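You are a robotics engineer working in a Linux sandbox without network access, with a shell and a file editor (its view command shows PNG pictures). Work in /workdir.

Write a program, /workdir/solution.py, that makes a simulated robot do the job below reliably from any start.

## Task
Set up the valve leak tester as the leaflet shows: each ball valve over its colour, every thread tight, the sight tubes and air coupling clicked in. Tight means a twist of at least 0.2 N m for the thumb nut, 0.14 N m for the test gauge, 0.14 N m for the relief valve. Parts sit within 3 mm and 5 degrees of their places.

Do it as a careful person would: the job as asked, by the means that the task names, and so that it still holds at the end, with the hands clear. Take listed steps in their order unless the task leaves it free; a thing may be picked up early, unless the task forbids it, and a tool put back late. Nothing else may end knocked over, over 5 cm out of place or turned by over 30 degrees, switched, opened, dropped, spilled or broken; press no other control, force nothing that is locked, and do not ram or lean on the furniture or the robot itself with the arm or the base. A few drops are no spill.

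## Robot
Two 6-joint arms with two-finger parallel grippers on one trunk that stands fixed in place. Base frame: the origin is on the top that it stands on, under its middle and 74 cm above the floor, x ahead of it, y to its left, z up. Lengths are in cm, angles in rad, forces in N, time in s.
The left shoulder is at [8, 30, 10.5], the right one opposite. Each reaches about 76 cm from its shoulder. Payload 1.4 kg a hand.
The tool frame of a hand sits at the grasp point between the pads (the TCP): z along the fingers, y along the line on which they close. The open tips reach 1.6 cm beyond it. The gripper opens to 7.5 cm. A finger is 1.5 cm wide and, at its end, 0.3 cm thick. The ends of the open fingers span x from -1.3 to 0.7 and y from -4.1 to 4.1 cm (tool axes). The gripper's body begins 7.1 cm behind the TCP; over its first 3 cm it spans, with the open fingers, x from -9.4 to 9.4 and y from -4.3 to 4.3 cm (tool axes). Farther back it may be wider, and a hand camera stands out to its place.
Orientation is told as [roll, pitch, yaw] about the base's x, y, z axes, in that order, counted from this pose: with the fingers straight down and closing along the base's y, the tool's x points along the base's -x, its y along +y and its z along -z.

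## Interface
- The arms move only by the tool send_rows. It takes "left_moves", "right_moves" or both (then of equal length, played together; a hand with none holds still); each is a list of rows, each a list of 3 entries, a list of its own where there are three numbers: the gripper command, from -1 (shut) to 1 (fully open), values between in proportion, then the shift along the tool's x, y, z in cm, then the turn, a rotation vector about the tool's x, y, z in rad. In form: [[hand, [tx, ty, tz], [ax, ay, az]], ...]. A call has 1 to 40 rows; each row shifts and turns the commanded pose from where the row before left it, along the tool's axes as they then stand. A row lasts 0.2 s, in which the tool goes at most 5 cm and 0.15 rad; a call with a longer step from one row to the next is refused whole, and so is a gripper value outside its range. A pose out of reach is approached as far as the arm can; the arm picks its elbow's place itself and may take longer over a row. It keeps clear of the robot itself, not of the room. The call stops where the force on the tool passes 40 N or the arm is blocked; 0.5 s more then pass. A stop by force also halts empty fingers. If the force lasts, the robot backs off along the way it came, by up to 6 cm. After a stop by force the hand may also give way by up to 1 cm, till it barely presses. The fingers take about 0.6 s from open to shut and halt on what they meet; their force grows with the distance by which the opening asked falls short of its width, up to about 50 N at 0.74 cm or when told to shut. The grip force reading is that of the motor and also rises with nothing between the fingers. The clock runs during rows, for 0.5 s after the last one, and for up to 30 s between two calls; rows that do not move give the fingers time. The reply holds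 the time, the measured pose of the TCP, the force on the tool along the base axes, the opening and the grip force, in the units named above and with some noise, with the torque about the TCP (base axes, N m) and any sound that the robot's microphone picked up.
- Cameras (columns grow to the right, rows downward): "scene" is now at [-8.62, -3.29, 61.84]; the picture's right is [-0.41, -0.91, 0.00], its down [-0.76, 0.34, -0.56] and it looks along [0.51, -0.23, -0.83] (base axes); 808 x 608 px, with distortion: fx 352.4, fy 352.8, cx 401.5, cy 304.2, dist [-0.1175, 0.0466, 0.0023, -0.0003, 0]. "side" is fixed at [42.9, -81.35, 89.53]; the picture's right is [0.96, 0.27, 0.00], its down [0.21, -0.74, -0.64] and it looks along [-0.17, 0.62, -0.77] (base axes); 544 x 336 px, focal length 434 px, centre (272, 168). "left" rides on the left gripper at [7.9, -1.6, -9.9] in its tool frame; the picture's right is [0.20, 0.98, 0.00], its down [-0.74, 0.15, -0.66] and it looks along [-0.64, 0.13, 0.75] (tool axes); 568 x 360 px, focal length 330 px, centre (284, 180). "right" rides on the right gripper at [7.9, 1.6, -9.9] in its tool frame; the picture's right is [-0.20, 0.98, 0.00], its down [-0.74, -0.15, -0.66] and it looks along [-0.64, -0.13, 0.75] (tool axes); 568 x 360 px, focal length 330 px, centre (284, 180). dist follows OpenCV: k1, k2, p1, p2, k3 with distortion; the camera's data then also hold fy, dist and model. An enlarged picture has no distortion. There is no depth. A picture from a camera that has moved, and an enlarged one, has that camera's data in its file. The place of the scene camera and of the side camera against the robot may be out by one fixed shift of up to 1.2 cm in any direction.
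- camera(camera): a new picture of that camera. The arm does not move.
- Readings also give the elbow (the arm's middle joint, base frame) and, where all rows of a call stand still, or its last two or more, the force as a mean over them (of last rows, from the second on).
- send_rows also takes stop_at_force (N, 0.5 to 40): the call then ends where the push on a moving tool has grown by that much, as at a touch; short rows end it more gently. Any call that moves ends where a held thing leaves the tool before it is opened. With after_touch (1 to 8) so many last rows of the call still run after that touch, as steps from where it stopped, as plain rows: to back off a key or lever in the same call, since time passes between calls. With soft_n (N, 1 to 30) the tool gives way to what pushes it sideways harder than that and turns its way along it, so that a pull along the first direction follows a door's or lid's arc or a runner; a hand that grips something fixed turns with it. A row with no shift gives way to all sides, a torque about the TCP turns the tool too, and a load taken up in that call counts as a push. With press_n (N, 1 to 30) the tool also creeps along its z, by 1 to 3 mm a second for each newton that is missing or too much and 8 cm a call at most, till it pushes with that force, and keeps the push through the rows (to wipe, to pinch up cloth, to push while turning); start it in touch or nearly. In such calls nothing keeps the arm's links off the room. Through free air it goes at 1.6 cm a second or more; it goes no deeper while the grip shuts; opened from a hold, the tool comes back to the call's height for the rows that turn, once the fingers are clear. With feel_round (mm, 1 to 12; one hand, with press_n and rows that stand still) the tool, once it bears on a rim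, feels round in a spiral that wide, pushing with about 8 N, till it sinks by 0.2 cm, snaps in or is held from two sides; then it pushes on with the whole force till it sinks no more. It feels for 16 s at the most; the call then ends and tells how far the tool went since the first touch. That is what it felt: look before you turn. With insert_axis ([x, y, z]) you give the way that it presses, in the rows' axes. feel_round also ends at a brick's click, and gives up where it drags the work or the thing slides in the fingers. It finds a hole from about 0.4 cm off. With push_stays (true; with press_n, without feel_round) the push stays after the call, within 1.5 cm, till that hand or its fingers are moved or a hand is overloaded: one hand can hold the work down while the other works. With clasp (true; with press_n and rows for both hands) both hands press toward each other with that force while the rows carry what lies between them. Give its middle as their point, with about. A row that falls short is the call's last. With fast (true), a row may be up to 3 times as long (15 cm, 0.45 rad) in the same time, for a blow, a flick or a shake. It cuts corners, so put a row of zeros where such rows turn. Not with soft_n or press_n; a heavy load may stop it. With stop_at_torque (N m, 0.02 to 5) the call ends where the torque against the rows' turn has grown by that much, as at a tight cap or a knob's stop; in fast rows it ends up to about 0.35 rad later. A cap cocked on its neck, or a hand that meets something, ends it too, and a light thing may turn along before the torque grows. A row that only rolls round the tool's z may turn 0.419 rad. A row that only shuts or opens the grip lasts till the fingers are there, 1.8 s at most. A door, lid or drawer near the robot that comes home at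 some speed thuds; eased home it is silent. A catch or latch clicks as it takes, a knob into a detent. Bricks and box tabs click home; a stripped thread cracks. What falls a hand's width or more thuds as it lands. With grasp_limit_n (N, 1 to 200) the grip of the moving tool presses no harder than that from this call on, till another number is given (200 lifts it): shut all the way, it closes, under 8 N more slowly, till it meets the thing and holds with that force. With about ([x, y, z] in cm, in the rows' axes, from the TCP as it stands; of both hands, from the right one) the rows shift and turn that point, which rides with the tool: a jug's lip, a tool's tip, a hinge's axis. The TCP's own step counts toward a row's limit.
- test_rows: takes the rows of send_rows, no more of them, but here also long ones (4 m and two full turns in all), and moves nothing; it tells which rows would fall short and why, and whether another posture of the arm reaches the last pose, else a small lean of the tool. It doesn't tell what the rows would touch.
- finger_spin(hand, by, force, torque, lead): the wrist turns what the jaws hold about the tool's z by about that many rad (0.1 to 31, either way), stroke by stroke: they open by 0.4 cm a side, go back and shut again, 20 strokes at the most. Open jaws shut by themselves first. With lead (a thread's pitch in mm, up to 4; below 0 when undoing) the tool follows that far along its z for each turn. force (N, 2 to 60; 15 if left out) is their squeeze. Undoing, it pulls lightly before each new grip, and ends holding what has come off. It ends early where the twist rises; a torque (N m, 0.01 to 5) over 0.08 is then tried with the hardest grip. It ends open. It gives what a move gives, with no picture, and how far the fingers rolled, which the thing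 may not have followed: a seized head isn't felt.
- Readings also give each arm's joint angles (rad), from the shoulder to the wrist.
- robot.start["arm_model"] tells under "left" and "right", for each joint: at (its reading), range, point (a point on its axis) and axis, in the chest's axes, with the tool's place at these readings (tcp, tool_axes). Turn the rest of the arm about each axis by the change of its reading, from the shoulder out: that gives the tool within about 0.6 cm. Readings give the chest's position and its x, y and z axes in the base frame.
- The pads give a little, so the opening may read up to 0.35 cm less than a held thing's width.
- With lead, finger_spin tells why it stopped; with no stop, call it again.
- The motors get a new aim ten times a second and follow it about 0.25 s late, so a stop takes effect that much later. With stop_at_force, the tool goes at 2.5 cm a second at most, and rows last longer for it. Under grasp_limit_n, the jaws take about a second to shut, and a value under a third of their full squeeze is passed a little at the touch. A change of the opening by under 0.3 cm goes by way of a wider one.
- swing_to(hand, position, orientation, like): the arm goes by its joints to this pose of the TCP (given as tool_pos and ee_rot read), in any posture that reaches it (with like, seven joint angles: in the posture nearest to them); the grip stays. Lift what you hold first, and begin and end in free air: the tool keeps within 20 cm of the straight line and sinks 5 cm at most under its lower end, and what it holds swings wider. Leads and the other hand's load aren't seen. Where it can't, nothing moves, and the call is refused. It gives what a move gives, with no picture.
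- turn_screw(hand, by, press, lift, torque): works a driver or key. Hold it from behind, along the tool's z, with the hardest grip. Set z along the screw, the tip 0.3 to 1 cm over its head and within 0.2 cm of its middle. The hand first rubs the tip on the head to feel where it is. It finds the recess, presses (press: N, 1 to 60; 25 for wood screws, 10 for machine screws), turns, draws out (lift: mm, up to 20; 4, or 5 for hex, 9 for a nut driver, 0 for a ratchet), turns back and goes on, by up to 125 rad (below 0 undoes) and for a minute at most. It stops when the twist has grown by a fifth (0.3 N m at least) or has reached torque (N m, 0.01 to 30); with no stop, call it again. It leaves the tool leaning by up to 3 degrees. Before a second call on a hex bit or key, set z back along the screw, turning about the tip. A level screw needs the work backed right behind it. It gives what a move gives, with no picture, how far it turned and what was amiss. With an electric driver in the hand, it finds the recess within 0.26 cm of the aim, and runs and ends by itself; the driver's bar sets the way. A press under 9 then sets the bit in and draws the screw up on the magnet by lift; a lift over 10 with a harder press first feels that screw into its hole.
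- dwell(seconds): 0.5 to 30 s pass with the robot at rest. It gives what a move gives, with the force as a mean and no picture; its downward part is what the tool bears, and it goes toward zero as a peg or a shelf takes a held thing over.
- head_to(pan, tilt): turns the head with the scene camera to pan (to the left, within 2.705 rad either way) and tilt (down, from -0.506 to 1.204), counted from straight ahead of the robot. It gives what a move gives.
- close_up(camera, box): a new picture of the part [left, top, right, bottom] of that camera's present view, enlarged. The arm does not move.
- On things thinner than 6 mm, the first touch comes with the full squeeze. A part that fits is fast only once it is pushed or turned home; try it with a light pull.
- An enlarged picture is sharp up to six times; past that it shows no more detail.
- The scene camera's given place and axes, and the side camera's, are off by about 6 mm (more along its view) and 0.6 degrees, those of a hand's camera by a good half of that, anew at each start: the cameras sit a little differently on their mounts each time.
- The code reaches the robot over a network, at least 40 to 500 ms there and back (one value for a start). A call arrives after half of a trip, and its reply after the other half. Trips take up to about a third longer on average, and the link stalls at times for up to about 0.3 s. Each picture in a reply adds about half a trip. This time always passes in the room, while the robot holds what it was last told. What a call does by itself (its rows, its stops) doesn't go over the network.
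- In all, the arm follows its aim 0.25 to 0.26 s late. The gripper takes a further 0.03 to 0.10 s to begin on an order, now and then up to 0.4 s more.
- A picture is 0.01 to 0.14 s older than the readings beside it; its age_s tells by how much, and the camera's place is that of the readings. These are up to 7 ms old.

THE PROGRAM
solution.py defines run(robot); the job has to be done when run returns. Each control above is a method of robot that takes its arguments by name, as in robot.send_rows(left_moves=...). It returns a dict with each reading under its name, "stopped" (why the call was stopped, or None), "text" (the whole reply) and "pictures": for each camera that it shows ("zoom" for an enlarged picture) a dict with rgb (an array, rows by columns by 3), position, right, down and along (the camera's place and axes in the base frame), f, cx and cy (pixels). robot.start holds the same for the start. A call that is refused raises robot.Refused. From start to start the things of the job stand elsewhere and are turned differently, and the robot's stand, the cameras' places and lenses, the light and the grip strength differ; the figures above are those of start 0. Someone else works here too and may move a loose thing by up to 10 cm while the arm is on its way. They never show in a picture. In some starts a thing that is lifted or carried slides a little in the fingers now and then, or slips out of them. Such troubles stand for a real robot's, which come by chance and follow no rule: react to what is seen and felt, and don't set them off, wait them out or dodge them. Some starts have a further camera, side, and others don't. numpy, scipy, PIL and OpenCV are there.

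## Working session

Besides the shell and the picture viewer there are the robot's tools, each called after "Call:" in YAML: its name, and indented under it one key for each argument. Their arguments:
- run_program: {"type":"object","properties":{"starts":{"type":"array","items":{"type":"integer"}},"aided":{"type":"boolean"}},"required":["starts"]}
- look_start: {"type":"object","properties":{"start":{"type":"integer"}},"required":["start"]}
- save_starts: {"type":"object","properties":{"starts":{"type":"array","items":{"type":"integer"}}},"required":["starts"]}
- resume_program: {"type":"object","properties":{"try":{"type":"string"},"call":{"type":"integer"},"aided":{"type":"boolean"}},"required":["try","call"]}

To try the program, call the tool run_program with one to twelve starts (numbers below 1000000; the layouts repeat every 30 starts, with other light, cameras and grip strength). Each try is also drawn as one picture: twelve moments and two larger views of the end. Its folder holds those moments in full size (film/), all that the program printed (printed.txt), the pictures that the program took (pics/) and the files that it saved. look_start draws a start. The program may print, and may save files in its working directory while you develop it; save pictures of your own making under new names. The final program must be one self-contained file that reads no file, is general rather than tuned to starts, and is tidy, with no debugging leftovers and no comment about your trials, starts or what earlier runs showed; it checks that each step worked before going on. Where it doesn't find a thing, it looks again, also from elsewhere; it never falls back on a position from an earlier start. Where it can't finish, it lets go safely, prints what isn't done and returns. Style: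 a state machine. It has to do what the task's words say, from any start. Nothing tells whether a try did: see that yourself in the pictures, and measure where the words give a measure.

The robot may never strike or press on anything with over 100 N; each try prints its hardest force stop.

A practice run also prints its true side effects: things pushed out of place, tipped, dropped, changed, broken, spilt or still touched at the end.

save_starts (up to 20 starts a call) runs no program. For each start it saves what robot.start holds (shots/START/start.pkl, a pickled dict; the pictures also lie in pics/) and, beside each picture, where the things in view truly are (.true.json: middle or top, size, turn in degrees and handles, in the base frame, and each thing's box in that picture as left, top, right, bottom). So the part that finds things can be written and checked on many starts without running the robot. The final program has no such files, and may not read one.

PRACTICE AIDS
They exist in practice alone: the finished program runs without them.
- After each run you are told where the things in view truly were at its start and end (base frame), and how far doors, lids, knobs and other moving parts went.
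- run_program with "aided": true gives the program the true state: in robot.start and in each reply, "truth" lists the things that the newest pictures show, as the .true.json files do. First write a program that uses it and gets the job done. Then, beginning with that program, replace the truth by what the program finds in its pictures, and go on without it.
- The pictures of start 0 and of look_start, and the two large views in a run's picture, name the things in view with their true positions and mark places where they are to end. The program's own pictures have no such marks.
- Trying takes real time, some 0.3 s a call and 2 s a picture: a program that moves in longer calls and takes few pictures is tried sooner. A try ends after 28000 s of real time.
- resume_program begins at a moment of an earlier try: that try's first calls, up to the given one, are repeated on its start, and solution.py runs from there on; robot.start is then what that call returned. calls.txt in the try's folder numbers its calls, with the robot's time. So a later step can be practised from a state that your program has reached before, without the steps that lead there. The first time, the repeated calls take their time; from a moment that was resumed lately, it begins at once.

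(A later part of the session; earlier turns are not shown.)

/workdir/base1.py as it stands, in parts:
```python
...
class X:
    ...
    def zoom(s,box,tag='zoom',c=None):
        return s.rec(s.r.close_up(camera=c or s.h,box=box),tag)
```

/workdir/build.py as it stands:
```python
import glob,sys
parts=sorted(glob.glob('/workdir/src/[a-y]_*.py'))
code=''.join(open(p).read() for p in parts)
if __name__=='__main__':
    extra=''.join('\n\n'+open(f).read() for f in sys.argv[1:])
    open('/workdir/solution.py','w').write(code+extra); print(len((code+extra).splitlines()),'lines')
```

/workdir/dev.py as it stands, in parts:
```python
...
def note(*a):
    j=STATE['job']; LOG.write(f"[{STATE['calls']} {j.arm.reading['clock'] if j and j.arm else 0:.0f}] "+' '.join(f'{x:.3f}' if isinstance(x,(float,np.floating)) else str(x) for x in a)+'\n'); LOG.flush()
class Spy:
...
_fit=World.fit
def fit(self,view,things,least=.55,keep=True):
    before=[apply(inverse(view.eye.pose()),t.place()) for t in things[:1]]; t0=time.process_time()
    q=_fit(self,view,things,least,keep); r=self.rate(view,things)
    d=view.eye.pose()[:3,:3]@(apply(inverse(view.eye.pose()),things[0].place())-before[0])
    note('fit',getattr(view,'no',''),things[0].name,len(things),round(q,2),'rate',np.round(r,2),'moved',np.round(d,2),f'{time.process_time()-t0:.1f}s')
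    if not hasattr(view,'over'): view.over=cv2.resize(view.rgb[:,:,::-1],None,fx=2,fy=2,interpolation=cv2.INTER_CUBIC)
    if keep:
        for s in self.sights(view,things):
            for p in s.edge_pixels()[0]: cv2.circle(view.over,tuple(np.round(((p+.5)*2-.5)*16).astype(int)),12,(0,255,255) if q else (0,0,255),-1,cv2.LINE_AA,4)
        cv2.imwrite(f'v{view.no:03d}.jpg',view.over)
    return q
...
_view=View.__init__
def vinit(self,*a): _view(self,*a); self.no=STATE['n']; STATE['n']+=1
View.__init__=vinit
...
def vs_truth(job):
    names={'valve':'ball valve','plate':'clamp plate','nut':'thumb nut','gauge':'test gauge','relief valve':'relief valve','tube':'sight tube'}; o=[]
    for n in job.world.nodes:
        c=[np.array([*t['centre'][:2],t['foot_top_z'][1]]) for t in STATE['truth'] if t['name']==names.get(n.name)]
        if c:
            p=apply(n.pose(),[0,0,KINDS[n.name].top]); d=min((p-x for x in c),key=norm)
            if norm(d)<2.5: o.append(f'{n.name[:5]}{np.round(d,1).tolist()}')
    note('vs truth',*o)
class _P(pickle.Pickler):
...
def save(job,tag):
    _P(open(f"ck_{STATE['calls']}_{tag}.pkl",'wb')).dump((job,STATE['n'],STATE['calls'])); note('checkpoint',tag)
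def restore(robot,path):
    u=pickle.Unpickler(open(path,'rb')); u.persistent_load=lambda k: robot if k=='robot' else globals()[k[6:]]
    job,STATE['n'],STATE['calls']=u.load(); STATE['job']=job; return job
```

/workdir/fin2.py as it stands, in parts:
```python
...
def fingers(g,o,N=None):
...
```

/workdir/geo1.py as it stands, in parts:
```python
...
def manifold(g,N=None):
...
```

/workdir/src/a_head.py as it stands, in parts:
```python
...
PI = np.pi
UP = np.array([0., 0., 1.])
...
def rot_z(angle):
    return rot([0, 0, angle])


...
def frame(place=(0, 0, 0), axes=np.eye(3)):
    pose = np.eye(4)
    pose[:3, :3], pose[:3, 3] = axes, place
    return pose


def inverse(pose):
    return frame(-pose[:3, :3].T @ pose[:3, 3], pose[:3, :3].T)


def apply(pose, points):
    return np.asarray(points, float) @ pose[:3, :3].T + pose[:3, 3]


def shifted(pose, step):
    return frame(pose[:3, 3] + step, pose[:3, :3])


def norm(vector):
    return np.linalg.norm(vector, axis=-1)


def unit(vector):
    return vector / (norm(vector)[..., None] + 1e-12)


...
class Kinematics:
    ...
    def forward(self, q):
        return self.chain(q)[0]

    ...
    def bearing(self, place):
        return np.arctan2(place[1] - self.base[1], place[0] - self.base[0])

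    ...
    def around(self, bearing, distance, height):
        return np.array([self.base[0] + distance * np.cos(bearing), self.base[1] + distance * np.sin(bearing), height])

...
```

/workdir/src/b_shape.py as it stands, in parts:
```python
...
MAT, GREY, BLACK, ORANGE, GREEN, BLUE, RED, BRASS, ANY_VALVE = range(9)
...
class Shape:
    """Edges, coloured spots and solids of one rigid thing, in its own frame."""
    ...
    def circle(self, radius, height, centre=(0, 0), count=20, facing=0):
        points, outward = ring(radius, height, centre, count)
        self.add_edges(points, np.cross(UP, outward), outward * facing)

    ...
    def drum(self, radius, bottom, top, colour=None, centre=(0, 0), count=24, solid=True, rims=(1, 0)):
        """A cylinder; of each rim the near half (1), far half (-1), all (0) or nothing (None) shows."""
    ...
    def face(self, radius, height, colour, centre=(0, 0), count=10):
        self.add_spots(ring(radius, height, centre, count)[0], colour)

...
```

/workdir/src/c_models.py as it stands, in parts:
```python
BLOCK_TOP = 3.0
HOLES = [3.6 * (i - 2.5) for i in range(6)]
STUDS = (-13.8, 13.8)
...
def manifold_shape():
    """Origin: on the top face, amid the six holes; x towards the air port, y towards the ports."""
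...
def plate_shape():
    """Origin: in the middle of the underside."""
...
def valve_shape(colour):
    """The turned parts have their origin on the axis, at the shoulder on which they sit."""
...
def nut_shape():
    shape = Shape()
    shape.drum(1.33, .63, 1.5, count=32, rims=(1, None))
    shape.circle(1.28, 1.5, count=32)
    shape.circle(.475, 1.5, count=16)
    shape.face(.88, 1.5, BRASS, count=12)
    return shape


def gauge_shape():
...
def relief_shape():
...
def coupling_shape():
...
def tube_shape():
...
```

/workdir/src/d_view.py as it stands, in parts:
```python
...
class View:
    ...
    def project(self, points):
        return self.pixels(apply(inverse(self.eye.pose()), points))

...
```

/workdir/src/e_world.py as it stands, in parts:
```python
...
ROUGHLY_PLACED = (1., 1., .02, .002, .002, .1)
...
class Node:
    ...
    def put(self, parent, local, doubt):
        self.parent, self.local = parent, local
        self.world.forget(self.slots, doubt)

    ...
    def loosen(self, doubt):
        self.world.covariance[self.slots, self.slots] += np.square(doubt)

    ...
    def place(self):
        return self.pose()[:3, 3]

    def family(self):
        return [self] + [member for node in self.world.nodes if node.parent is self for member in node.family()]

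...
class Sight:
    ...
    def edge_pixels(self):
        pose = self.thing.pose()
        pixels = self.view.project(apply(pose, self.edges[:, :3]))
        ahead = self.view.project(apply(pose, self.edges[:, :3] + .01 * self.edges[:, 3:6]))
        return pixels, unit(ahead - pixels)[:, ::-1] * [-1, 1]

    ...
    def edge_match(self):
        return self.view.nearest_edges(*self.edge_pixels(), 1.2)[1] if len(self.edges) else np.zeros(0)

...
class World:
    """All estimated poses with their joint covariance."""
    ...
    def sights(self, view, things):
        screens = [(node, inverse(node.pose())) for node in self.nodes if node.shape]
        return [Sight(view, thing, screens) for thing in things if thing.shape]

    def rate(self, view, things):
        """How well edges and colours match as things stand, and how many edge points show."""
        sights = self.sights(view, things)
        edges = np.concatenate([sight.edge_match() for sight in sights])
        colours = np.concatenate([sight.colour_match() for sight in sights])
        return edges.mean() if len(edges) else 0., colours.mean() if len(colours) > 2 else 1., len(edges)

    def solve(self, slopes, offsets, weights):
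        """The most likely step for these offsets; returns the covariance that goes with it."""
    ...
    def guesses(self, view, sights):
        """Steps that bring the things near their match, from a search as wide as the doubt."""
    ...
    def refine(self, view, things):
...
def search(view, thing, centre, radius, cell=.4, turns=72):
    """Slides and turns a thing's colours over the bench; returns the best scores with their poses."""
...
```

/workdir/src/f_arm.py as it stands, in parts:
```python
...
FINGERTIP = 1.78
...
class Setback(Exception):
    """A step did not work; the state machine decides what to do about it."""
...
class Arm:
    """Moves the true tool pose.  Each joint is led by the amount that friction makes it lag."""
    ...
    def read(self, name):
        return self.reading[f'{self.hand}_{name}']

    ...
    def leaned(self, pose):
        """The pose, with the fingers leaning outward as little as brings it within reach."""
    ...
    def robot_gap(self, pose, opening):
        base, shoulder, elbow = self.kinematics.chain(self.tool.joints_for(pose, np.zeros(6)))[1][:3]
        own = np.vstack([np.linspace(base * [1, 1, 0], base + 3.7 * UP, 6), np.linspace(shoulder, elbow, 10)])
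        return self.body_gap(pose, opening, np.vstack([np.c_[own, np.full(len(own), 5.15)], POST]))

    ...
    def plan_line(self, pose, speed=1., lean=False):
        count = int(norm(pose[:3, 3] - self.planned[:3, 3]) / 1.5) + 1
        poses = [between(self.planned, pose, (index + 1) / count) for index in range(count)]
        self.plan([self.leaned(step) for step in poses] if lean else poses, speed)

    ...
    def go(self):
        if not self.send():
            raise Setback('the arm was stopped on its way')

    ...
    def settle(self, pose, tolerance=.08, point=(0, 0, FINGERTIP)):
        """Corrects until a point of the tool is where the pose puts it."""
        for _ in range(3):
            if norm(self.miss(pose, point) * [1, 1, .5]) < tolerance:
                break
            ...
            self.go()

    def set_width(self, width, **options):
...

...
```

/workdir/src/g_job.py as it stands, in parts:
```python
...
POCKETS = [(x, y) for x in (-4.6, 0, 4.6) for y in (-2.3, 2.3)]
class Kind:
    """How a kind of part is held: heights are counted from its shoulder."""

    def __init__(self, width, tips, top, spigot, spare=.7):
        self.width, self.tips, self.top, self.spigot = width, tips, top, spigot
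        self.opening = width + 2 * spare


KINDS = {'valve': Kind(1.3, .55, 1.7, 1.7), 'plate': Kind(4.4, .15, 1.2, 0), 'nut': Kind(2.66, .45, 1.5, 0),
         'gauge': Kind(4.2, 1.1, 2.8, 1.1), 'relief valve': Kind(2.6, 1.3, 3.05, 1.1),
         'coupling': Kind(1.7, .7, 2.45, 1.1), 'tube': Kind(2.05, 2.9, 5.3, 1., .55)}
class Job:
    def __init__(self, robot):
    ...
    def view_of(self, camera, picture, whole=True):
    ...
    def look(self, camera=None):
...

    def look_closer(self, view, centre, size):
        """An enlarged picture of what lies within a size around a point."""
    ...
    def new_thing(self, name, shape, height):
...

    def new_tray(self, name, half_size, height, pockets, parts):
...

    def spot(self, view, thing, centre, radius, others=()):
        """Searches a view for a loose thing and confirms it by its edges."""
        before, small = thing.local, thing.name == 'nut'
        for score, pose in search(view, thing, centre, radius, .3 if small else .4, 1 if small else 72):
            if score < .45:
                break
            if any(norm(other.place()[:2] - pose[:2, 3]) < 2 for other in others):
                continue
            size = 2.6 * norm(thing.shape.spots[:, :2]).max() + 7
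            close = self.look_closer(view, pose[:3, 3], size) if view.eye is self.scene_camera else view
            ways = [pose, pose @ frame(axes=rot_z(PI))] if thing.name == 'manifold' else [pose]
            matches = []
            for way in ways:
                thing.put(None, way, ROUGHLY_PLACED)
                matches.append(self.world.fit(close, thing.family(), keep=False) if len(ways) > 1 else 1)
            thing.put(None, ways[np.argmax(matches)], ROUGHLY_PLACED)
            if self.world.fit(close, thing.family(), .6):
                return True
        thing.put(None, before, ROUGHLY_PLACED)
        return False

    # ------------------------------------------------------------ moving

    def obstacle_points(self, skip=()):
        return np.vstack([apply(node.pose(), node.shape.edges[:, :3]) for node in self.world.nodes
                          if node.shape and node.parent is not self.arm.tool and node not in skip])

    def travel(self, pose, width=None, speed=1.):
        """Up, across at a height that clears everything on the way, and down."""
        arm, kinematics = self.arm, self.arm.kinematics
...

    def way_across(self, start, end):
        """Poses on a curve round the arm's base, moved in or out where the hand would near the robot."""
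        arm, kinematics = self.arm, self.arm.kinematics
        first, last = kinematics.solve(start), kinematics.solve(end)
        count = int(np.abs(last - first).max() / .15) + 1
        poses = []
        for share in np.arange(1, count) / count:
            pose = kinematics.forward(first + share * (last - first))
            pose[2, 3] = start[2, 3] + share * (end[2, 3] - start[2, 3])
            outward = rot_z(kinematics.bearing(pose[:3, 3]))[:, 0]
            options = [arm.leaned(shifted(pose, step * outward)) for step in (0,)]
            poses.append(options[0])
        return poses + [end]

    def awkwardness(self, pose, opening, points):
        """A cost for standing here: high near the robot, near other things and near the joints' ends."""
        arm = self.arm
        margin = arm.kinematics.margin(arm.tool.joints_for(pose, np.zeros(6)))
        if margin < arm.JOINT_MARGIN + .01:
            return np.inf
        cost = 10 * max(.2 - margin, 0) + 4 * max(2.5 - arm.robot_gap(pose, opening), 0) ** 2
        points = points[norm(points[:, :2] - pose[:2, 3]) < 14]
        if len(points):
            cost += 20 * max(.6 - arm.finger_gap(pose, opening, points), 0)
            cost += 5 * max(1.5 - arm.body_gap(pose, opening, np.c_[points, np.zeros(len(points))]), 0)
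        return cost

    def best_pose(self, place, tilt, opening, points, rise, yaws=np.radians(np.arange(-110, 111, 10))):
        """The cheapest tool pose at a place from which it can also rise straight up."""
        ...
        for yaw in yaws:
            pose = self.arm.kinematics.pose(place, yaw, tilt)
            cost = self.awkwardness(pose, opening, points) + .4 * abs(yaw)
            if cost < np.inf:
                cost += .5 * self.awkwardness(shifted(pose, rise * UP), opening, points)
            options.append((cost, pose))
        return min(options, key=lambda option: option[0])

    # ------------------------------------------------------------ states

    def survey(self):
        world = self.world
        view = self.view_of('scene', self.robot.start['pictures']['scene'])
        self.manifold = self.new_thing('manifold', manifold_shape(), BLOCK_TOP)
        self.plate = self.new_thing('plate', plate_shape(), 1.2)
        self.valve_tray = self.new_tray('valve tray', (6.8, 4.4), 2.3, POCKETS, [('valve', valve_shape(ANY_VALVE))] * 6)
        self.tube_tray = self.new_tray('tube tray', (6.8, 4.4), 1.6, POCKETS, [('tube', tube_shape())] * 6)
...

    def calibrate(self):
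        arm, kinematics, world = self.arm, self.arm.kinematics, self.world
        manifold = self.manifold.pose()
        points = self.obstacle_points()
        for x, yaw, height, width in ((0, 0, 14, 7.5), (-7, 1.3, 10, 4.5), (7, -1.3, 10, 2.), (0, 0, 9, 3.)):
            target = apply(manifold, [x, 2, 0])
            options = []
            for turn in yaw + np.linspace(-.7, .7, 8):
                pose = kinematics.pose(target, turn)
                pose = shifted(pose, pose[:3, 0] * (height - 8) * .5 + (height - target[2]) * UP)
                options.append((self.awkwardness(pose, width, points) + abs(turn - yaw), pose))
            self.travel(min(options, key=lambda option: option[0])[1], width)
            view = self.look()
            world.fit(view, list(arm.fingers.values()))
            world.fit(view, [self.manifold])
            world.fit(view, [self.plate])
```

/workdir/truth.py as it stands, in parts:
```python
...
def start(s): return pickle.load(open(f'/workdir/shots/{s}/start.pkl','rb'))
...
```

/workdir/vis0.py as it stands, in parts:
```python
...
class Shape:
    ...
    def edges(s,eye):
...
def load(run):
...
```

View /workdir/tmp/m.jpg

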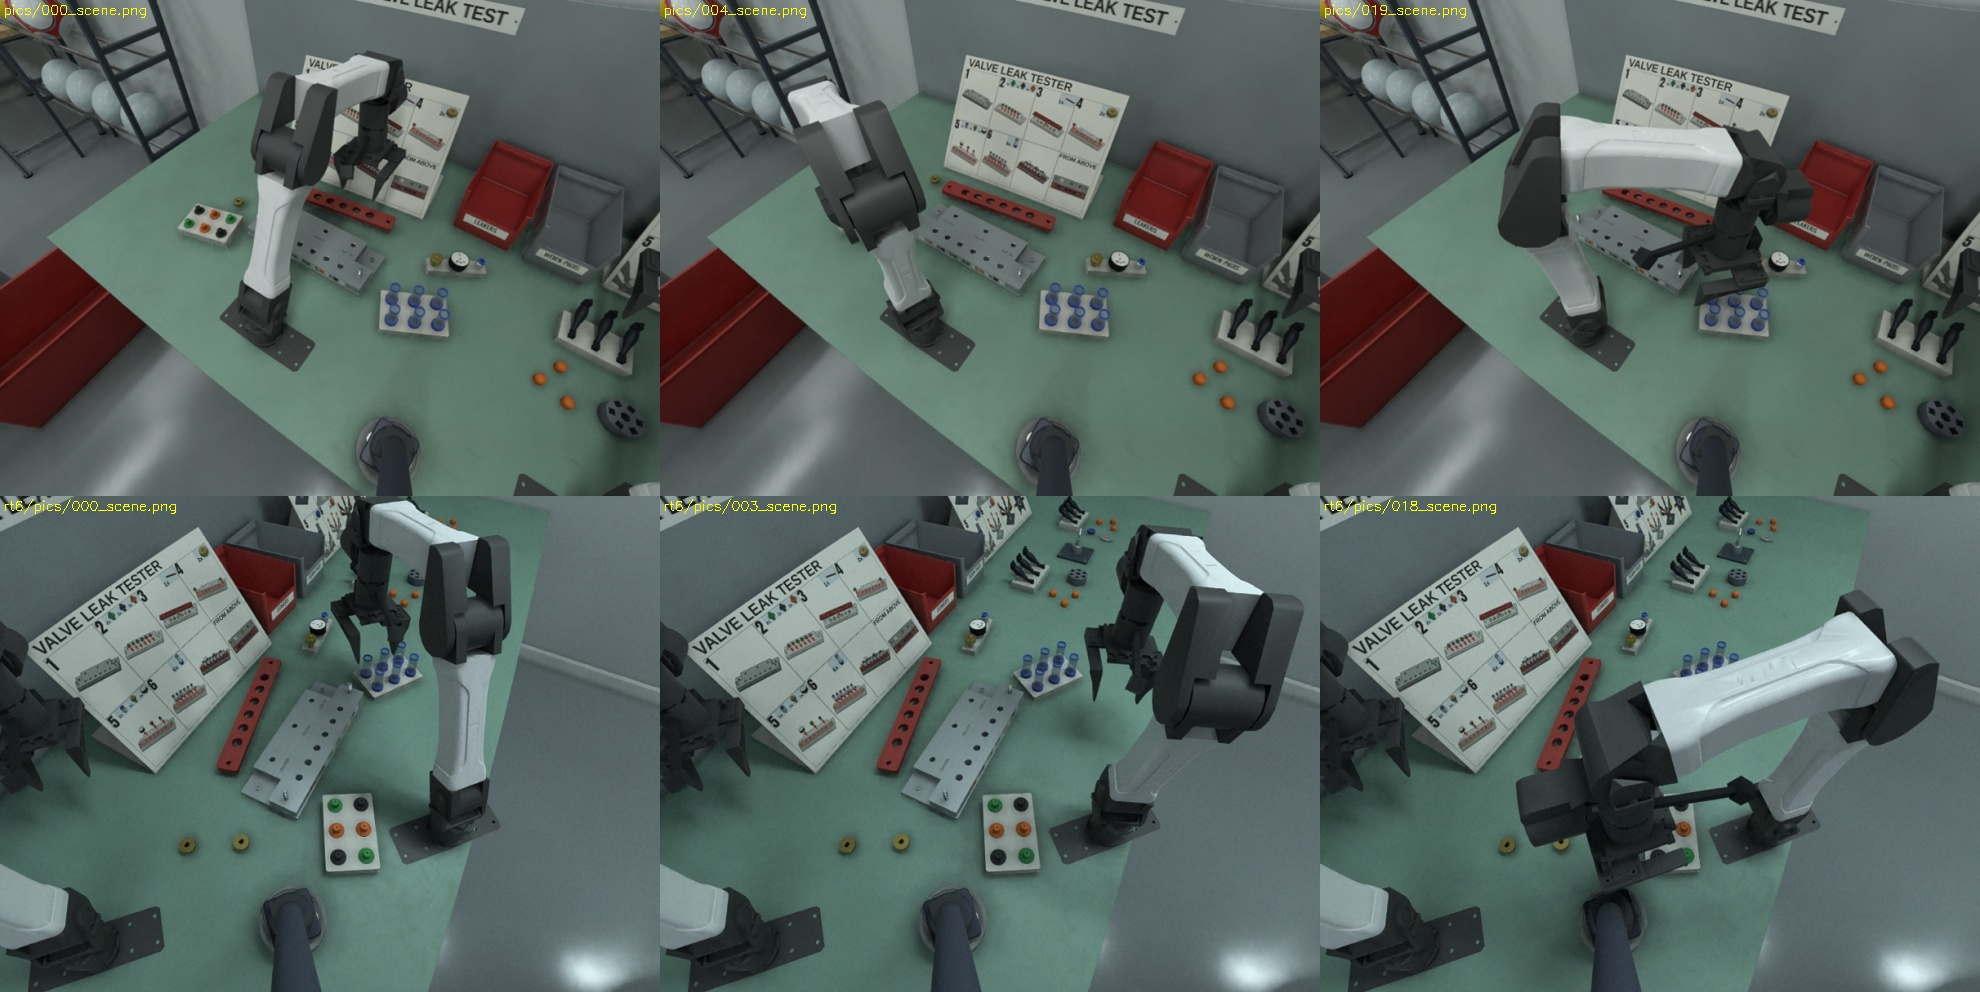

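```bash
cd /workdir; cat > off.py <<'E'
# offline helpers: import build code + dev, load checkpoints and pictures
import build, json, cv2, numpy as np, pickle, os, sys, glob
os.chdir('/workdir/tmp')
exec(build.code); exec(open('/workdir/dev.py').read())
def pic(path):
    d=json.load(open(path[:-4]+'.json')); d['rgb']=cv2.imread(path)[:,:,::-1].copy(); return d
E
cat > t3.py <<'E'
exec(open('/workdir/off.py').read())
R='/workdir/runs/009_start1/'
job=restore(None,R+'ck_19_survey.pkl')
print(json.load(open(R+'pics/012_zoom.json')))
v=job.view_of('scene',pic(R+'pics/004_scene.png'))
nut=job.nuts[0]
f=search(v,nut,(26,30),50,.3,1); print([(round(s,2),p[:3,3].round(1)) for s,p in f])
z=job.view_of('scene',pic(R+'pics/012_zoom.png'),False)
nut.put(None,f[0][1],ROUGHLY_PLACED)
w=job.world
s=w.sights(z,[nut])
for st in w.guesses(z,s):
    w.step=st; print(st[nut.slots].round(2),w.rate(z,[nut])); w.refine(z,[nut]); print(w.step[nut.slots].round(2),w.rate(z,[nut]))
    s=w.sights(z,[nut])[0]; print(s.edge_match().round(1))
    im=cv2.resize(z.rgb[:,:,::-1],None,fx=4,fy=4,interpolation=cv2.INTER_CUBIC)
    for p in s.edge_pixels()[0]: cv2.circle(im,tuple(np.round(((p+.5)*4-.5)).astype(int)),1,(0,255,255),-1)
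    c=((z.project(nut.place())+.5)*4).astype(int); cv2.imwrite('m.jpg',im[c[1]-350:c[1]+250,c[0]-300:c[0]+300])
E
python3 t3.py
```

```text
{'position': [-8.95, 4.65, 62.25], 'right': [0.5505, -0.8348, 0.0], 'down': [-0.6692, -0.4413, -0.5979], 'along': [0.4991, 0.3291, -0.8016], 'f': 2359.0, 'cx': 795.8, 'cy': 790.8, 'age_s': 0.03}
[(np.float32(0.93), array([41. , 55.2,  0. ])), (np.float32(0.75), array([39.2,  7.5,  0. ])), (np.float32(0.48), array([41.6,  8.1,  0. ])), (np.float32(0.4), array([38.9, 54. ,  0. ]))]
[ 0.02  0.09  0.    0.    0.   -0.29] (np.float64(0.462715701563087), np.float32(1.0), 73)
[ 0.08 -0.    0.    0.   -0.   -0.  ] (np.float64(0.5104727491112795), np.float32(1.0), 74)
[0.2 0.1 0.2 0.2 0.3 0.3 0.5 0.5 0.7 0.8 0.9 0.9 0.9 0.7 0.6 0.7 0.5 0.4 0.2 0.1 0.1 0.1 0.  0.  0.  0.  0.  0.  0.  0.3 0.5 0.7 0.9 1.  0.9 0.8 0.5 0.4 0.4 0.5 0.6 0.6 0.7 0.5 0.8 0.9 0.8 0.7 0.6 0.5 0.7 1.  1.  1.
 0.9 0.9 0.7 0.4 0.2 0.1 0.1 0.  0.  0.3 0.1 0.2 0.8 0.4 0.7 0.9 0.9 0.9 0.9 0.9]
```

View /workdir/tmp/m.jpg

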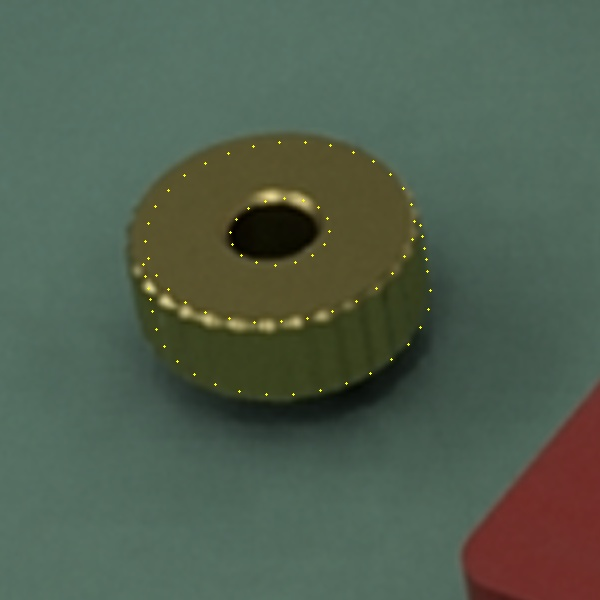

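```bash
cd /workdir; python3 - <<'E'
import json,glob,collections
s=collections.defaultdict(list)
for f in sorted(glob.glob('shots/*/pics/*scene.true.json')):
    d=json.load(open(f))
    if isinstance(d,dict): d=d.get('things',d)
    for t in d:
        s[t['name']].append((tuple(t.get('size',())),tuple(t.get('foot_top_z',()))))
print(d[0])
for k,v in s.items(): print(k,collections.Counter(v).most_common(5))
E
sed -n 1,60p dev_fit.py; grep -n "nut" -i dev_models.py dev_fit2.py | head -20
```

```text
{'name': 'ball valve', 'centre': [23.7, 60.1, 2.3], 'size': [2.7, 2.7, 3.4], 'yaw': -174.0, 'tilt': 0, 'foot_top_z': [0.6, 4.0], 'box': [214, 207, 231, 222]}
ball valve [(((2.7, 2.7, 3.4), (0.6, 4.0)), 180)]
clamp plate [(((30.4, 4.4, 1.2), (1.2, 2.4)), 30)]
thumb nut [(((2.7, 2.7, 1.5), (0.0, 1.5)), 57)]
sight tube [(((2.5, 2.6, 6.3), (0.6, 6.9)), 180)]
test gauge [(((4.2, 4.2, 3.9), (0.6, 4.5)), 30)]
relief valve [(((2.6, 2.6, 4.2), (0.6, 4.8)), 3)]
import vis0; from vis0 import load, snap, shift_search, darkmask, draw, twist, inv, ap, flat; from mont import mont
from dev_models import *; import truth,sys
def vis(v,sh,T,mask):
    eye=inv(T)[:3,3]; E=sh.edges_from(eye); P,D,N=E[:,:3],E[:,3:6],E[:,6:]; Q=ap(T,P); uv=v.px(Q)
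    ok=(Q[:,2]>2)&(uv>3).all(1)&(uv<[v.w-4,v.h-4]).all(1)&(((eye-P)*N).sum(1)>=0)&~sh.hides(eye,P)
    if mask is not None: ok[ok]=~mask[uv[ok,1].round().astype(int),uv[ok,0].round().astype(int)]
    t=unit(v.px(ap(T,P+D*.01))-uv); return ok,P[ok],uv[ok],np.c_[-t[:,1],t[:,0]][ok]
def refine(v,sh,T,mask,sigs,prior=(1,1,1,.05,.05,.05)):
    for sig in sigs:
        ok,P,uv,n=vis(v,sh,T,mask)
        if len(P)<20: return T,0
        off,w=snap(v,uv,n,sig); C=frame(P.mean(0))
        J=np.array([((v.px(ap(T@C@twist(e*1e-4)@inv(C),P))-uv)*n).sum(1)/1e-4 for e in np.eye(6)]).T
        d=np.linalg.solve(J.T@(J*w[:,None])/sig**2+np.diag(1/np.array(prior)**2),J.T@(w*off)/sig**2); T=T@C@twist(d)@inv(C)
    return T,w.mean()
def lock(v,sh,T0,mask,R=60,k=1):
    best=(0,T0); rng=np.random.default_rng(0)
    for i in range(12):
        T=T0@twist(np.r_[0,0,rng.normal()*1.,rng.normal(size=3)*.04]*(i>0))
        ok,P,uv,n=vis(v,sh,T,None)
        if len(P)<30: continue
        d,_=shift_search(v,uv,n,R,mask); m=uv.mean(0); a,b=unit(v.ray(m)),unit(v.ray(m+d)); T=frame(axes=rot(np.cross(a,b)))@T
        T,q=refine(v,sh,T,mask,np.array((4,3,3,2,2,1.5,1.5,1.5))*k)
        if q>best[0]: best=(q,T)
    return best[1],best[0]
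def bundle(obs,make,G,free,sigs,pri=.3):
    G=dict(G); G0=dict(G)
    for sig in sigs:
        sh=make(G); A=np.eye(len(free))/pri**2; b=-A@np.array([G[k]-G0[k] for k in free]); keep=[]; shs=[make({**G,k:G[k]+1e-4}) for k in free]; tot=[]
        for v,T,mask in obs:
            eye=inv(T)[:3,3]; ok,P,uv,n=vis(v,sh,T,mask); off,w=snap(v,uv,n,sig*v.k)
            J=np.array([((v.px(ap(T@twist(e*1e-4),P))-uv)*n).sum(1)/1e-4 for e in np.eye(6)]).T
            Jg=np.array([((v.px(ap(T,s2.edges_from(eye)[ok,:3]))-uv)*n).sum(1)/1e-4 for s2 in shs]).T
            H=np.linalg.inv(J.T@(J*w[:,None])+np.diag(1/np.array([1,1,1,.05,.05,.05])**2)); B=J.T@(Jg*w[:,None]); g=J.T@(w*off)
            A+=Jg.T@(Jg*w[:,None])-B.T@H@B; b+=Jg.T@(w*off)-B.T@H@g; keep.append((H,B,g)); tot.append((w.mean(),np.sqrt((w*off**2).sum()/w.sum())))
        d=np.linalg.solve(A,b)
        for k,x in zip(free,d): G[k]+=x
        for o,(H,B,g) in zip(obs,keep): o[1]=o[1]@twist(H@(g-B@d))
    sd=np.sqrt(np.diag(np.linalg.inv(A))); print(np.round(np.mean(tot,0),3),{k:f'{G[k]:.3f}±{s:.3f}' for k,s in zip(free,sd)})
    return G
def place(s,kind):
    T=truth.things(s); g=lambda n:[t for t in T if t['name']==n]
    if kind in('valves','tubes'):
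        P=np.array([t['centre'] for t in g('ball valve' if kind=='valves' else 'sight tube')])[:,:2]; c=P.mean(0); u=np.linalg.svd(P-c)[2][0]; return flat(*c,np.arctan2(u[1],u[0]))
    t=g('test gauge' if kind=='fittings' else 'clamp plate')[0]; return flat(*t['centre'][:2],np.radians(t['yaw']))
import fin2
FG=pickle.load(open('tmp/finG.pkl','rb'))
def fmask(v):
    m=darkmask(v); n,l=cv2.connectedComponents(cv2.erode(m.astype(np.uint8),np.ones((25,25)))); keep=[k for k in np.unique(l[-15]) if k]
    m[:(150 if v.cam!='zoom' else 1000),200:360]=False
    if v.cam=='zoom': m[:,130:420]=False
    return m
def collect(kind,names,make):
    obs=[]
    for s in (2,3,6,7):
        M=place(s,kind); prev=None
        for v in load(f'006_start{s}'):
            if v.name[:4] not in names: continue
            v.k=1 if v.cam!='zoom' else 1.5; m=fmask(v)
            if v.cam=='zoom' and prev is not None and norm(prev[0].T[:3,3]-v.T[:3,3])<.2: T,q=refine(v,make(G),inv(v.T)@prev[0].T@prev[1],m,(5,4,3,2,2))
dev_models.py:33:def nut(g):
dev_fit2.py:11:    c=[t for t in pickle.load(open(f'runs/006_start{s}/log.pkl','rb'))[a.i]['truth'] if t['name']=='thumb nut']
dev_fit2.py:13:    T,q=lock1(a,nut(G),inv(a.T)@flat(*c[:2]),None); T,q2=refine(b,nut(G),inv(b.T)@a.T@T,None,(8,6,4,3,3),prior=(1,1,1,.01,.01,.01)); print(q,q2); o.append([b,T,None])
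dev_fit2.py:14:G.update(bundle(o,nut,G,'n0 nt nh'.split(),(3,2,2,1.5,1,1))); ims+=o[:3]; sh+=[nut(G)]*3
```

```bash
cd /workdir; cat > t3.py <<'E'
exec(open('/workdir/off.py').read())
World.fit=_fit
obs=[]
for R,ck,sc in (('/workdir/runs/009_start1/','ck_19_survey.pkl','004'),('/workdir/runs/009_start6/','ck_22_survey.pkl','003')):
    job=restore(None,R+ck); v=job.view_of('scene',pic(R+f'pics/{sc}_scene.png')); nut=job.nuts[0]
    f=search(v,nut,job.arm.kinematics.base[:2]+[20,0],50,.3,1)
    for sc_,p in f[:2]:
        for zf in sorted(glob.glob(R+'pics/*zoom.png')):
            z=job.view_of('scene',pic(zf),False)
            if z.focal>2000 and norm(z.project(p[:3,3])-z.size/2)<40: print(zf,sc_,p[:3,3],z.focal); obs.append((job,nut,z,p)); break
def shp(r,b,t,r2,h):
    shape = Shape()
    shape.drum(r, b, t, count=32, rims=(1, None))
    shape.circle(r2, t, count=32,facing=-1)
    shape.circle(h, t, count=16)
    shape.face(.88, t, BRASS, count=12)
    return shape
def sc(G):
    o=[]
    for job,nut,z,p in [obs[0]]+obs[2:]:
        nut.shape=shp(*G); nut.put(None,p,ROUGHLY_PLACED); o.append(job.world.fit(z,[nut],.2,False))
    return np.mean(o),np.round(o,2)
G=np.array([1.42,.63,1.5,1.38,.45])
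for it in range(2):
  for k in (0,1,3,4):
    c=[(sc(G+np.eye(5)[k]*d)[0],d) for d in (-.08,-.04,-.02,0,.02,.04,.08)]; G[k]+=max(c)[1]; print(k,G,sc(G))
E
python3 t3.py; grep -h "thumb" -A12 shots/1/pics/*scene.true.json | tr -d ' \n' | cut -c1-600
```

```text
/workdir/runs/009_start1/pics/012_zoom.png 0.93038577 [41.  55.2  0. ] 2359.0
/workdir/runs/009_start6/pics/011_zoom.png 0.99394345 [15.8  4.2  0. ] 2562.8
0 [1.4  0.63 1.5  1.38 0.45] (np.float64(0.8422041698934709), array([0.84]))
1 [1.4  0.63 1.5  1.38 0.45] (np.float64(0.8411182956457472), array([0.84]))
3 [1.4  0.63 1.5  1.38 0.45] (np.float64(0.8421708495708373), array([0.84]))
4 [1.4  0.63 1.5  1.38 0.41] (np.float64(0.9048884467556026), array([0.9]))
0 [1.4  0.63 1.5  1.38 0.41] (np.float64(0.9048884467556026), array([0.9]))
1 [1.4  0.63 1.5  1.38 0.41] (np.float64(0.9048884467556026), array([0.9]))
3 [1.4  0.63 1.5  1.38 0.41] (np.float64(0.9048884467556026), array([0.9]))
4 [1.4  0.63 1.5  1.38 0.41] (np.float64(0.9055128212604153), array([0.91]))
{"time_s":0.0,"things":[{"name":"ballvalve","centre":[17.1,58.0,2.3],"size":[2.7,2.7,3.4],"yaw":-166.0,"tilt":0,"foot_top_z":[0.6,4.0],"box":[244,273,258,286]},{"name":"ballvalve","centre":[20.4,63.5,2.3],"size":[2.7,2.7,3.4],"yaw":-166.0,"tilt":0,"foot_top_z":[0.6,4.0],"box":[237,251,251,264]},{"name":"ballvalve","centre":[22.7,54.6,2.3],"size":[2.7,2.7,3.4],"yaw":-166.0,"tilt":0,"foot_top_z":[0.6,4.0],"box":[276,262,289,275]},{"name":"ballvalve","centre":[16.0,62.4,2.3],"size":[2.7,2.7,3.4],"yaw":-166.0,"tilt":0,"foot_top_z":[0.6,4.0],"box":[225,267,239,280]},{"name":"ballvalve","centre":[21
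```

```bash
cd /workdir; python3 - <<'E'
import re
p='src/c_models.py'; s=open(p).read()
s=s.replace("""    shape.drum(1.33, .63, 1.5, count=32, rims=(1, None))
    shape.circle(1.28, 1.5, count=32)
    shape.circle(.475, 1.5, count=16)""","""    shape.drum(1.4, .63, 1.5, count=32, rims=(1, None))
    shape.circle(1.38, 1.5, count=32, facing=-1)
    shape.circle(.41, 1.5, count=16)""")
open(p,'w').write(s)

p='src/g_job.py'; s=open(p).read()
i=s.index("    def way_across"); j=s.index("    def awkwardness")
s=s[:i]+'''    def way_across(self, start, end):
        """Poses on a curve round the arm's base, bulging out or in where the hand would near the robot."""
        arm, kinematics = self.arm, self.arm.kinematics
        first, last = kinematics.solve(start), kinematics.solve(end)
        count = int(np.abs(last - first).max() / .12) + 2
        opening = max(arm.width, arm.read('opening'))
        wanted = min(arm.robot_gap(start, opening), arm.robot_gap(end, opening), 2.)
        ways = []
        for bulge in (0, 3, -3, 6, -6, 9):
            poses = []
            for share in np.arange(1, count) / count:
                pose = kinematics.forward(first + share * (last - first))
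                pose[2, 3] = start[2, 3] + share * (end[2, 3] - start[2, 3])
                outward = rot_z(kinematics.bearing(pose[:3, 3]))[:, 0]
                poses.append(arm.leaned(shifted(pose, bulge * min(4 * share, 4 - 4 * share, 1) * outward)))
            ways.append((min(arm.robot_gap(pose, opening) for pose in poses), poses))
            if ways[-1][0] > wanted - .3:
                break
        return max(ways, key=lambda way: way[0])[1] + [end]

'''+s[j:]
i=s.index("    # ------------------------------------------------------------ states")
s=s[:i]+'''    def find(self, things, tour=(1, -1, 0, 1.8, -1.8, .5, -.5)):
        """Looks for things with both cameras, from here and then from several lookouts."""
        arm, kinematics = self.arm, self.arm.kinematics
        for turn in (None, *tour):
            if turn is not None:
                place = kinematics.around(self.heading + turn * kinematics.side, 22, 15)
                cost, pose = self.best_pose(place, 0, arm.width, self.obstacle_points(), 0)
                if cost > 5:
                    continue
                self.travel(pose)
            for camera in ('scene', arm.hand):
                view = self.look(camera)
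                things = [thing for thing in things if not self.spot(view, thing)]
                if not things:
                    return
        raise Setback(f'the {things[0].name} is not to be seen')

    # ------------------------------------------------------------ handling parts

    def grip_pose(self, kind, shoulder, yaw, tilt):
        """The tool's pose when it holds an upright part whose shoulder is at this place."""
        pose = self.arm.kinematics.pose(shoulder, yaw, tilt)
        height = kind.tips + .5 * abs(np.sin(tilt)) + .5 * np.cos(tilt)
        return shifted(pose, height * UP - (FINGERTIP - .5) * pose[:3, 2])

    def best_grip(self, kind, shoulder, tilt, points, rise):
        options = []
        for yaw in np.radians(np.arange(-110, 111, 10)):
            pose = self.grip_pose(kind, shoulder, yaw, tilt)
            cost = self.awkwardness(pose, kind.opening, points) + .4 * abs(yaw)
            if cost < np.inf:
                cost += .5 * self.awkwardness(shifted(pose, rise * UP), kind.opening, points)
            options.append((cost, yaw))
        return min(options)

    def plan_grip(self, part, seat):
        """A tilt that serves both for taking and for placing the part, and the yaw at either end."""
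        kind, points = KINDS[part.name], self.obstacle_points(skip=[part])
        best = (np.inf,)
        for tilt in (0, .15, -.15, .3, -.3, .45, .6, .75):
            if best[0] > 6 * abs(tilt):
                take = self.best_grip(kind, part.place(), tilt, points, max(kind.top - kind.tips, kind.spigot) + .8)
                give = self.best_grip(kind, seat, tilt, points, max(kind.top - kind.tips, kind.spigot) + .8)
                best = min(best, (take[0] + give[0] + 6 * abs(tilt), tilt, take[1], give[1]))
        if best[0] == np.inf:
            raise Setback(f'the {part.name} is out of reach')
        return best[1:]

    def check_loose(self, part):
        """Looks whether a part still stands where it was, and refines its place."""
        owner = part.parent or part
        owner.loosen((.1, .1, 0, 0, 0, .01))
        view = self.look()
        self.world.fit(view, list(self.arm.fingers.values()))
        return self.world.fit(view, owner.family(), .62) and self.world.rate(view, [part])[0] > .5

    def pick(self, part, yaw, tilt):
        arm, kind = self.arm, KINDS[part.name]

        def grip(rise=0.):
            return shifted(self.grip_pose(kind, part.place(), yaw, tilt), rise * UP)
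        self.travel(grip(kind.top - kind.tips + .8), kind.opening)
        if not self.check_loose(part):
            raise Setback(f'the {part.name} has moved')
        arm.plan_line(grip(kind.top - kind.tips + .3), .5)
        arm.plan_line(grip(), .5)
        arm.go()
        self.check_loose(part)
        arm.settle(grip(), .1)
        opening = arm.set_width(0, grasp_limit_n=kind.squeeze)
        if not kind.width - .45 < opening < kind.width + .2:
            raise Setback(f'the fingers missed the {part.name}')
        local = inverse(arm.pose()) @ part.pose()
        local[1, 3] = 0
        part.put(arm.tool, local, (.1, .03, .08, .015, .03, 0))
        self.held = part
        arm.plan_line(shifted(arm.pose(), (kind.spigot + .8) * UP), .5)
        arm.go()

    def tool_for(self, shoulder, yaw):
        """The tool's pose that stands the held part upright with its shoulder at this place."""
        local = self.held.local
        axis = local[:3, 2]
        across = unit(np.array([0, 1, 0]) - axis[1] * axis)
        heading = self.arm.kinematics.bearing(shoulder) + yaw
        return frame(shoulder, rot_z(heading)) @ inverse(frame(local[:3, 3], np.c_[np.cross(across, axis), across, axis]))

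    def check_held(self):
        view = self.look()
        self.world.fit(view, list(self.arm.fingers.values()))
        self.held.loosen((.03, .01, .03, .005, .01, 0))
        self.world.fit(view, [self.held])
        self.world.fit(view, self.manifold.family())
        return view

    # ------------------------------------------------------------ states

    def survey(self):
        view = self.view_of('scene', self.robot.start['pictures']['scene'])
        self.manifold = self.new_thing('manifold', manifold_shape(), BLOCK_TOP)
        self.plate = self.new_thing('plate', plate_shape(), 1.2)
        self.valve_tray = self.new_tray('valve tray', (6.8, 4.4), 2.3, POCKETS, [('valve', valve_shape(ANY_VALVE))] * 6)
        self.tube_tray = self.new_tray('tube tray', (6.8, 4.4), 1.6, POCKETS, [('tube', tube_shape())] * 6)
        self.fitting_tray = self.new_tray('fitting tray', (6.6, 1.7), 1.7, [(-5, 0), (0, 0), (5, 0)], [
            ('relief valve', relief_shape()), ('gauge', gauge_shape()), ('coupling', coupling_shape())])
        self.nuts = [self.new_thing('nut', nut_shape(), 0) for _ in STUDS]
        place = search(view, self.manifold, (30, 0), 55, .6, 36)[0][1][:3, 3]
        self.arm = Arm(self.robot, 'left' if place[1] > 0 else 'right', self.world)
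        self.heading = self.arm.kinematics.bearing(place)
        self.find([self.manifold, self.plate, self.valve_tray, self.tube_tray, self.fitting_tray, *self.nuts])

'''+s[s.index("    def calibrate"):]
i=s.index("    def spot("); j=s.index("    # ------------------------------------------------------------ moving")
s=s[:i]+'''    def spot(self, view, thing):
        """Searches a view for a loose thing and confirms it by its edges."""
        before, small = thing.local, thing.name == 'nut'
        others = [node for node in self.world.nodes if node.name in KINDS and node not in thing.family()]
        centre = self.arm.kinematics.around(self.heading, 15, 0)
        for score, pose in search(view, thing, centre, 55, .3 if small else .4, 1 if small else 72):
            if score < .6:
                break
            if small and any(norm(view.project(apply(other.pose(), UP)) - view.project(apply(pose, UP))) * norm(
                    pose[:3, 3] - view.eye.place()) < 2.2 * view.focal for other in others):
                continue
            size = 2.6 * norm(thing.shape.spots[:, :2]).max() + 7
            close = self.look_closer(view, pose[:3, 3], size) if view.eye is self.scene_camera else view
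            ways = [pose, pose @ frame(axes=rot_z(PI))] if thing.name == 'manifold' else [pose]
            matches = []
            for way in ways:
                thing.put(None, way, ROUGHLY_PLACED)
                matches.append(self.world.fit(close, thing.family(), keep=False) if len(ways) > 1 else 1)
            thing.put(None, ways[np.argmax(matches)], ROUGHLY_PLACED)
            if self.world.fit(close, thing.family(), .65):
                return True
        thing.put(None, before, ROUGHLY_PLACED)
        return False

'''+s[j:]
s=s.replace("""    def __init__(self, width, tips, top, spigot, spare=.7):
        self.width, self.tips, self.top, self.spigot = width, tips, top, spigot
""","""    def __init__(self, width, tips, top, spigot, spare=.7, squeeze=25):
        self.width, self.tips, self.top, self.spigot, self.squeeze = width, tips, top, spigot, squeeze
""").replace("Kind(2.66,","Kind(2.75,")
open(p,'w').write(s)

p='dev.py'; s=open(p).read()
s=s.replace("""    q=_fit(self,view,things,least,keep); r=self.rate(view,things)
""","""    q=_fit(self,view,things,least,keep); r=self.rate(view,things)
    if not q and keep and r[2]>=25 and STATE.get('dumps',0)<25 and STATE['job'] is not None:
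        STATE['dumps']=STATE.get('dumps',0)+1; _P(open(f'fail_{view.no:03d}_{things[0].name[:5]}.pkl','wb')).dump((STATE['job'],view.picture,view.eye,view.mat,things))
""").replace("def vinit(self,*a): _view(self,*a);","def vinit(self,*a): _view(self,*a); self.picture=a[0];")
s+='''_search=search
def search(view,thing,*a):
    t0=time.process_time(); f=_search(view,thing,*a); note('search',view.no,thing.name,[(round(float(q),2),p[:2,3].round(1).tolist()) for q,p in f if q>.4],f'{time.process_time()-t0:.1f}s'); return f
def true_of(name,p):
    c=[t for t in STATE['truth'] if t['name']==name]
    return min(c,key=lambda t:norm(np.array(t['centre'])-p)) if c else None
'''
open(p,'w').write(s)
E
cat > exp2.py <<'E'
def run(robot):
    robot=Spy(robot); job=STATE['job']=Job(robot); job.survey(); vs_truth(job); job.calibrate(); vs_truth(job); save(job,'cal')
    arm=job.arm
    for i in range(3):
        part=job.valve_tray.family()[1]; kind=KINDS['valve']
        seat=lambda h=0: apply(job.manifold.pose(),[HOLES[i],0,h])
        tilt,y0,y1=job.plan_grip(part,seat()); note('grip',tilt,y0,y1)
        job.pick(part,y0,tilt); job.check_held(); note('held',part.local[:3,3],part.local[:3,2])
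        job.travel(job.tool_for(seat(kind.spigot+1.),y1)); job.check_held()
        arm.plan_line(job.tool_for(seat(kind.spigot+.3),y1),.3); arm.go(); v=job.check_held(); vs_truth(job)
        job.look_closer(v,part.place(),6)
        arm.settle(job.tool_for(seat(kind.spigot+.25),y1),.06); note('off',part.place()-seat())
        save(job,f'hover{i}')
        for h in (kind.spigot-.5,.5,-.1):
            arm.plan_line(job.tool_for(seat(h),y1),.3); arm.go(); note('off',part.place()-seat())
        job.check_held(); vs_truth(job); note('off',part.place()-seat(),true_of('ball valve',part.place()))
        arm.set_width(kind.opening); job.held=None; part.put(job.manifold,frame([HOLES[i],0,0]),(.1,.1,.1,.02,.02,0))
        arm.plan_line(shifted(arm.pose(),2.5*UP),.6); arm.go(); v=job.look(); job.world.fit(v,job.manifold.family()); note('placed',part.local[:3,3],true_of('ball valve',part.place()))
E
python3 build.py dev.py exp2.py
```

```text
1373 lines
```

Call:
run_program:
  starts: [1,6]
  aided: true

```text
start 1: the program ran to its end; ended at 125 s after 88 calls; force stops 0; side effects: none; picture: runs/010_start1/film.png
truly, at the start (base frame, cm): ball valve middle [17.1, 58.0, 2.3], turned -166.0 degrees; ball valve middle [20.4, 63.5, 2.3], turned -166.0 degrees; ball valve middle [22.7, 54.6, 2.3], turned -166.0 degrees; ball valve middle [16.0, 62.4, 2.3], turned -166.0 degrees; ball valve middle [21.5, 59.1, 2.3], turned -166.0 degrees; ball valve middle [18.2, 53.5, 2.3], turned -166.0 degrees; clamp plate middle [41.5, 36.0, 1.8], turned -83.0 degrees; thumb nut middle [29.1, 58.5, 0.8], turned 159.0 degrees; sight tube middle [20.9, 10.2, 3.8], turned -154.0 degrees; sight tube middle [23.0, 6.0, 3.8], turned -154.0 degrees; sight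 tube middle [25.0, 1.9, 3.8], turned -154.0 degrees; sight tube middle [25.1, 12.2, 3.8], turned -154.0 degrees; sight tube middle [27.1, 8.0, 3.8], turned -154.0 degrees; sight tube middle [29.1, 3.9, 3.8], turned -154.0 degrees; test gauge middle [40.7, 3.8, 2.6], turned -61.0 degrees; relief valve middle [38.2, 8.2, 2.7], turned -61.0 degrees
truly, at the end (base frame, cm): ball valve middle [17.1, 57.9, 2.3], turned -166.0 degrees; ball valve middle [20.4, 63.5, 2.3], turned -166.0 degrees; ball valve middle [25.7, 43.0, 2.8], turned 174.0 degrees; ball valve middle [16.0, 62.4, 2.3], turned -166.0 degrees; ball valve middle [25.7, 35.8, 2.8], turned 148.0 degrees; ball valve middle [25.7, 39.4, 2.8], turned -164.0 degrees; clamp plate middle [41.5, 36.0, 1.8], turned -83.0 degrees; thumb nut middle [29.1, 58.5, 0.8], turned 159.0 degrees; thumb nut middle [41.0, 55.9, 0.8], turned 152.0 degrees; sight tube middle [20.9, 10.2, 3.8], turned -154.0 degrees; sight tube middle [23.0, 6.0, 3.8], turned -154.0 degrees; sight tube middle [25.0, 1.9, 3.8], turned -154.0 degrees; sight tube middle [25.1, 12.2, 3.8], turned -154.0 degrees; sight tube middle [27.1, 8.0, 3.8], turned -154.0 degrees; sight tube middle [29.1, 3.9, 3.8], turned -154.0 degrees; test gauge middle [40.7, 3.8, 2.6], turned -61.0 degrees

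start 6: the program ran to its end; ended at 119 s after 91 calls; force stops 0; side effects: none; picture: runs/010_start6/film.png
truly, at the start (base frame, cm): ball valve middle [10.1, -15.5, 2.3], turned -106.0 degrees; ball valve middle [7.0, -9.7, 2.3], turned -106.0 degrees; ball valve middle [15.9, -12.4, 2.3], turned -106.0 degrees; ball valve middle [5.7, -14.2, 2.3], turned -106.0 degrees; ball valve middle [11.5, -11.1, 2.3], turned -106.0 degrees; ball valve middle [14.6, -16.8, 2.3], turned -106.0 degrees; clamp plate middle [42.5, -3.4, 1.8], turned -31.0 degrees; thumb nut middle [17.6, 13.9, 0.8], turned -141.0 degrees; thumb nut middle [15.2, 4.9, 0.8], turned -156.0 degrees; sight tube middle [39.6, -31.0, 3.8], turned -169.0 degrees; sight tube middle [40.5, -35.5, 3.8], turned -169.0 degrees; sight tube middle [41.3, -40.0, 3.8], turned -169.0 degrees; sight tube middle [44.1, -30.1, 3.8], turned -169.0 degrees; sight tube middle [45.0, -34.6, 3.8], turned -169.0 degrees; sight tube middle [45.8, -39.1, 3.8], turned -169.0 degrees; test gauge middle [61.4, -24.3, 2.6], turned -39.0 degrees
truly, at the end (base frame, cm): ball valve middle [10.2, -15.5, 2.3], turned -107.0 degrees; ball valve middle [7.1, -9.8, 2.3], turned -107.0 degrees; ball valve middle [23.1, -8.0, 2.8], turned -116.0 degrees; ball valve middle [5.8, -14.2, 2.3], turned -107.0 degrees; ball valve middle [28.2, -13.1, 2.8], turned -144.0 degrees; ball valve middle [25.6, -10.6, 2.8], turned -100.0 degrees; clamp plate middle [42.5, -3.4, 1.8], turned -31.0 degrees; thumb nut middle [17.6, 13.9, 0.8], turned -141.0 degrees; thumb nut middle [15.2, 4.9, 0.8], turned -156.0 degrees; sight tube middle [39.6, -31.0, 3.8], turned -169.0 degrees; sight tube middle [40.5,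 -35.5, 3.8], turned -169.0 degrees; sight tube middle [41.3, -40.0, 3.8], turned -169.0 degrees; sight tube middle [44.1, -30.1, 3.8], turned -169.0 degrees; sight tube middle [45.0, -34.6, 3.8], turned -169.0 degrees; sight tube middle [45.8, -39.1, 3.8], turned -169.0 degrees; test gauge middle [61.4, -24.3, 2.6], turned -39.0 degrees
```

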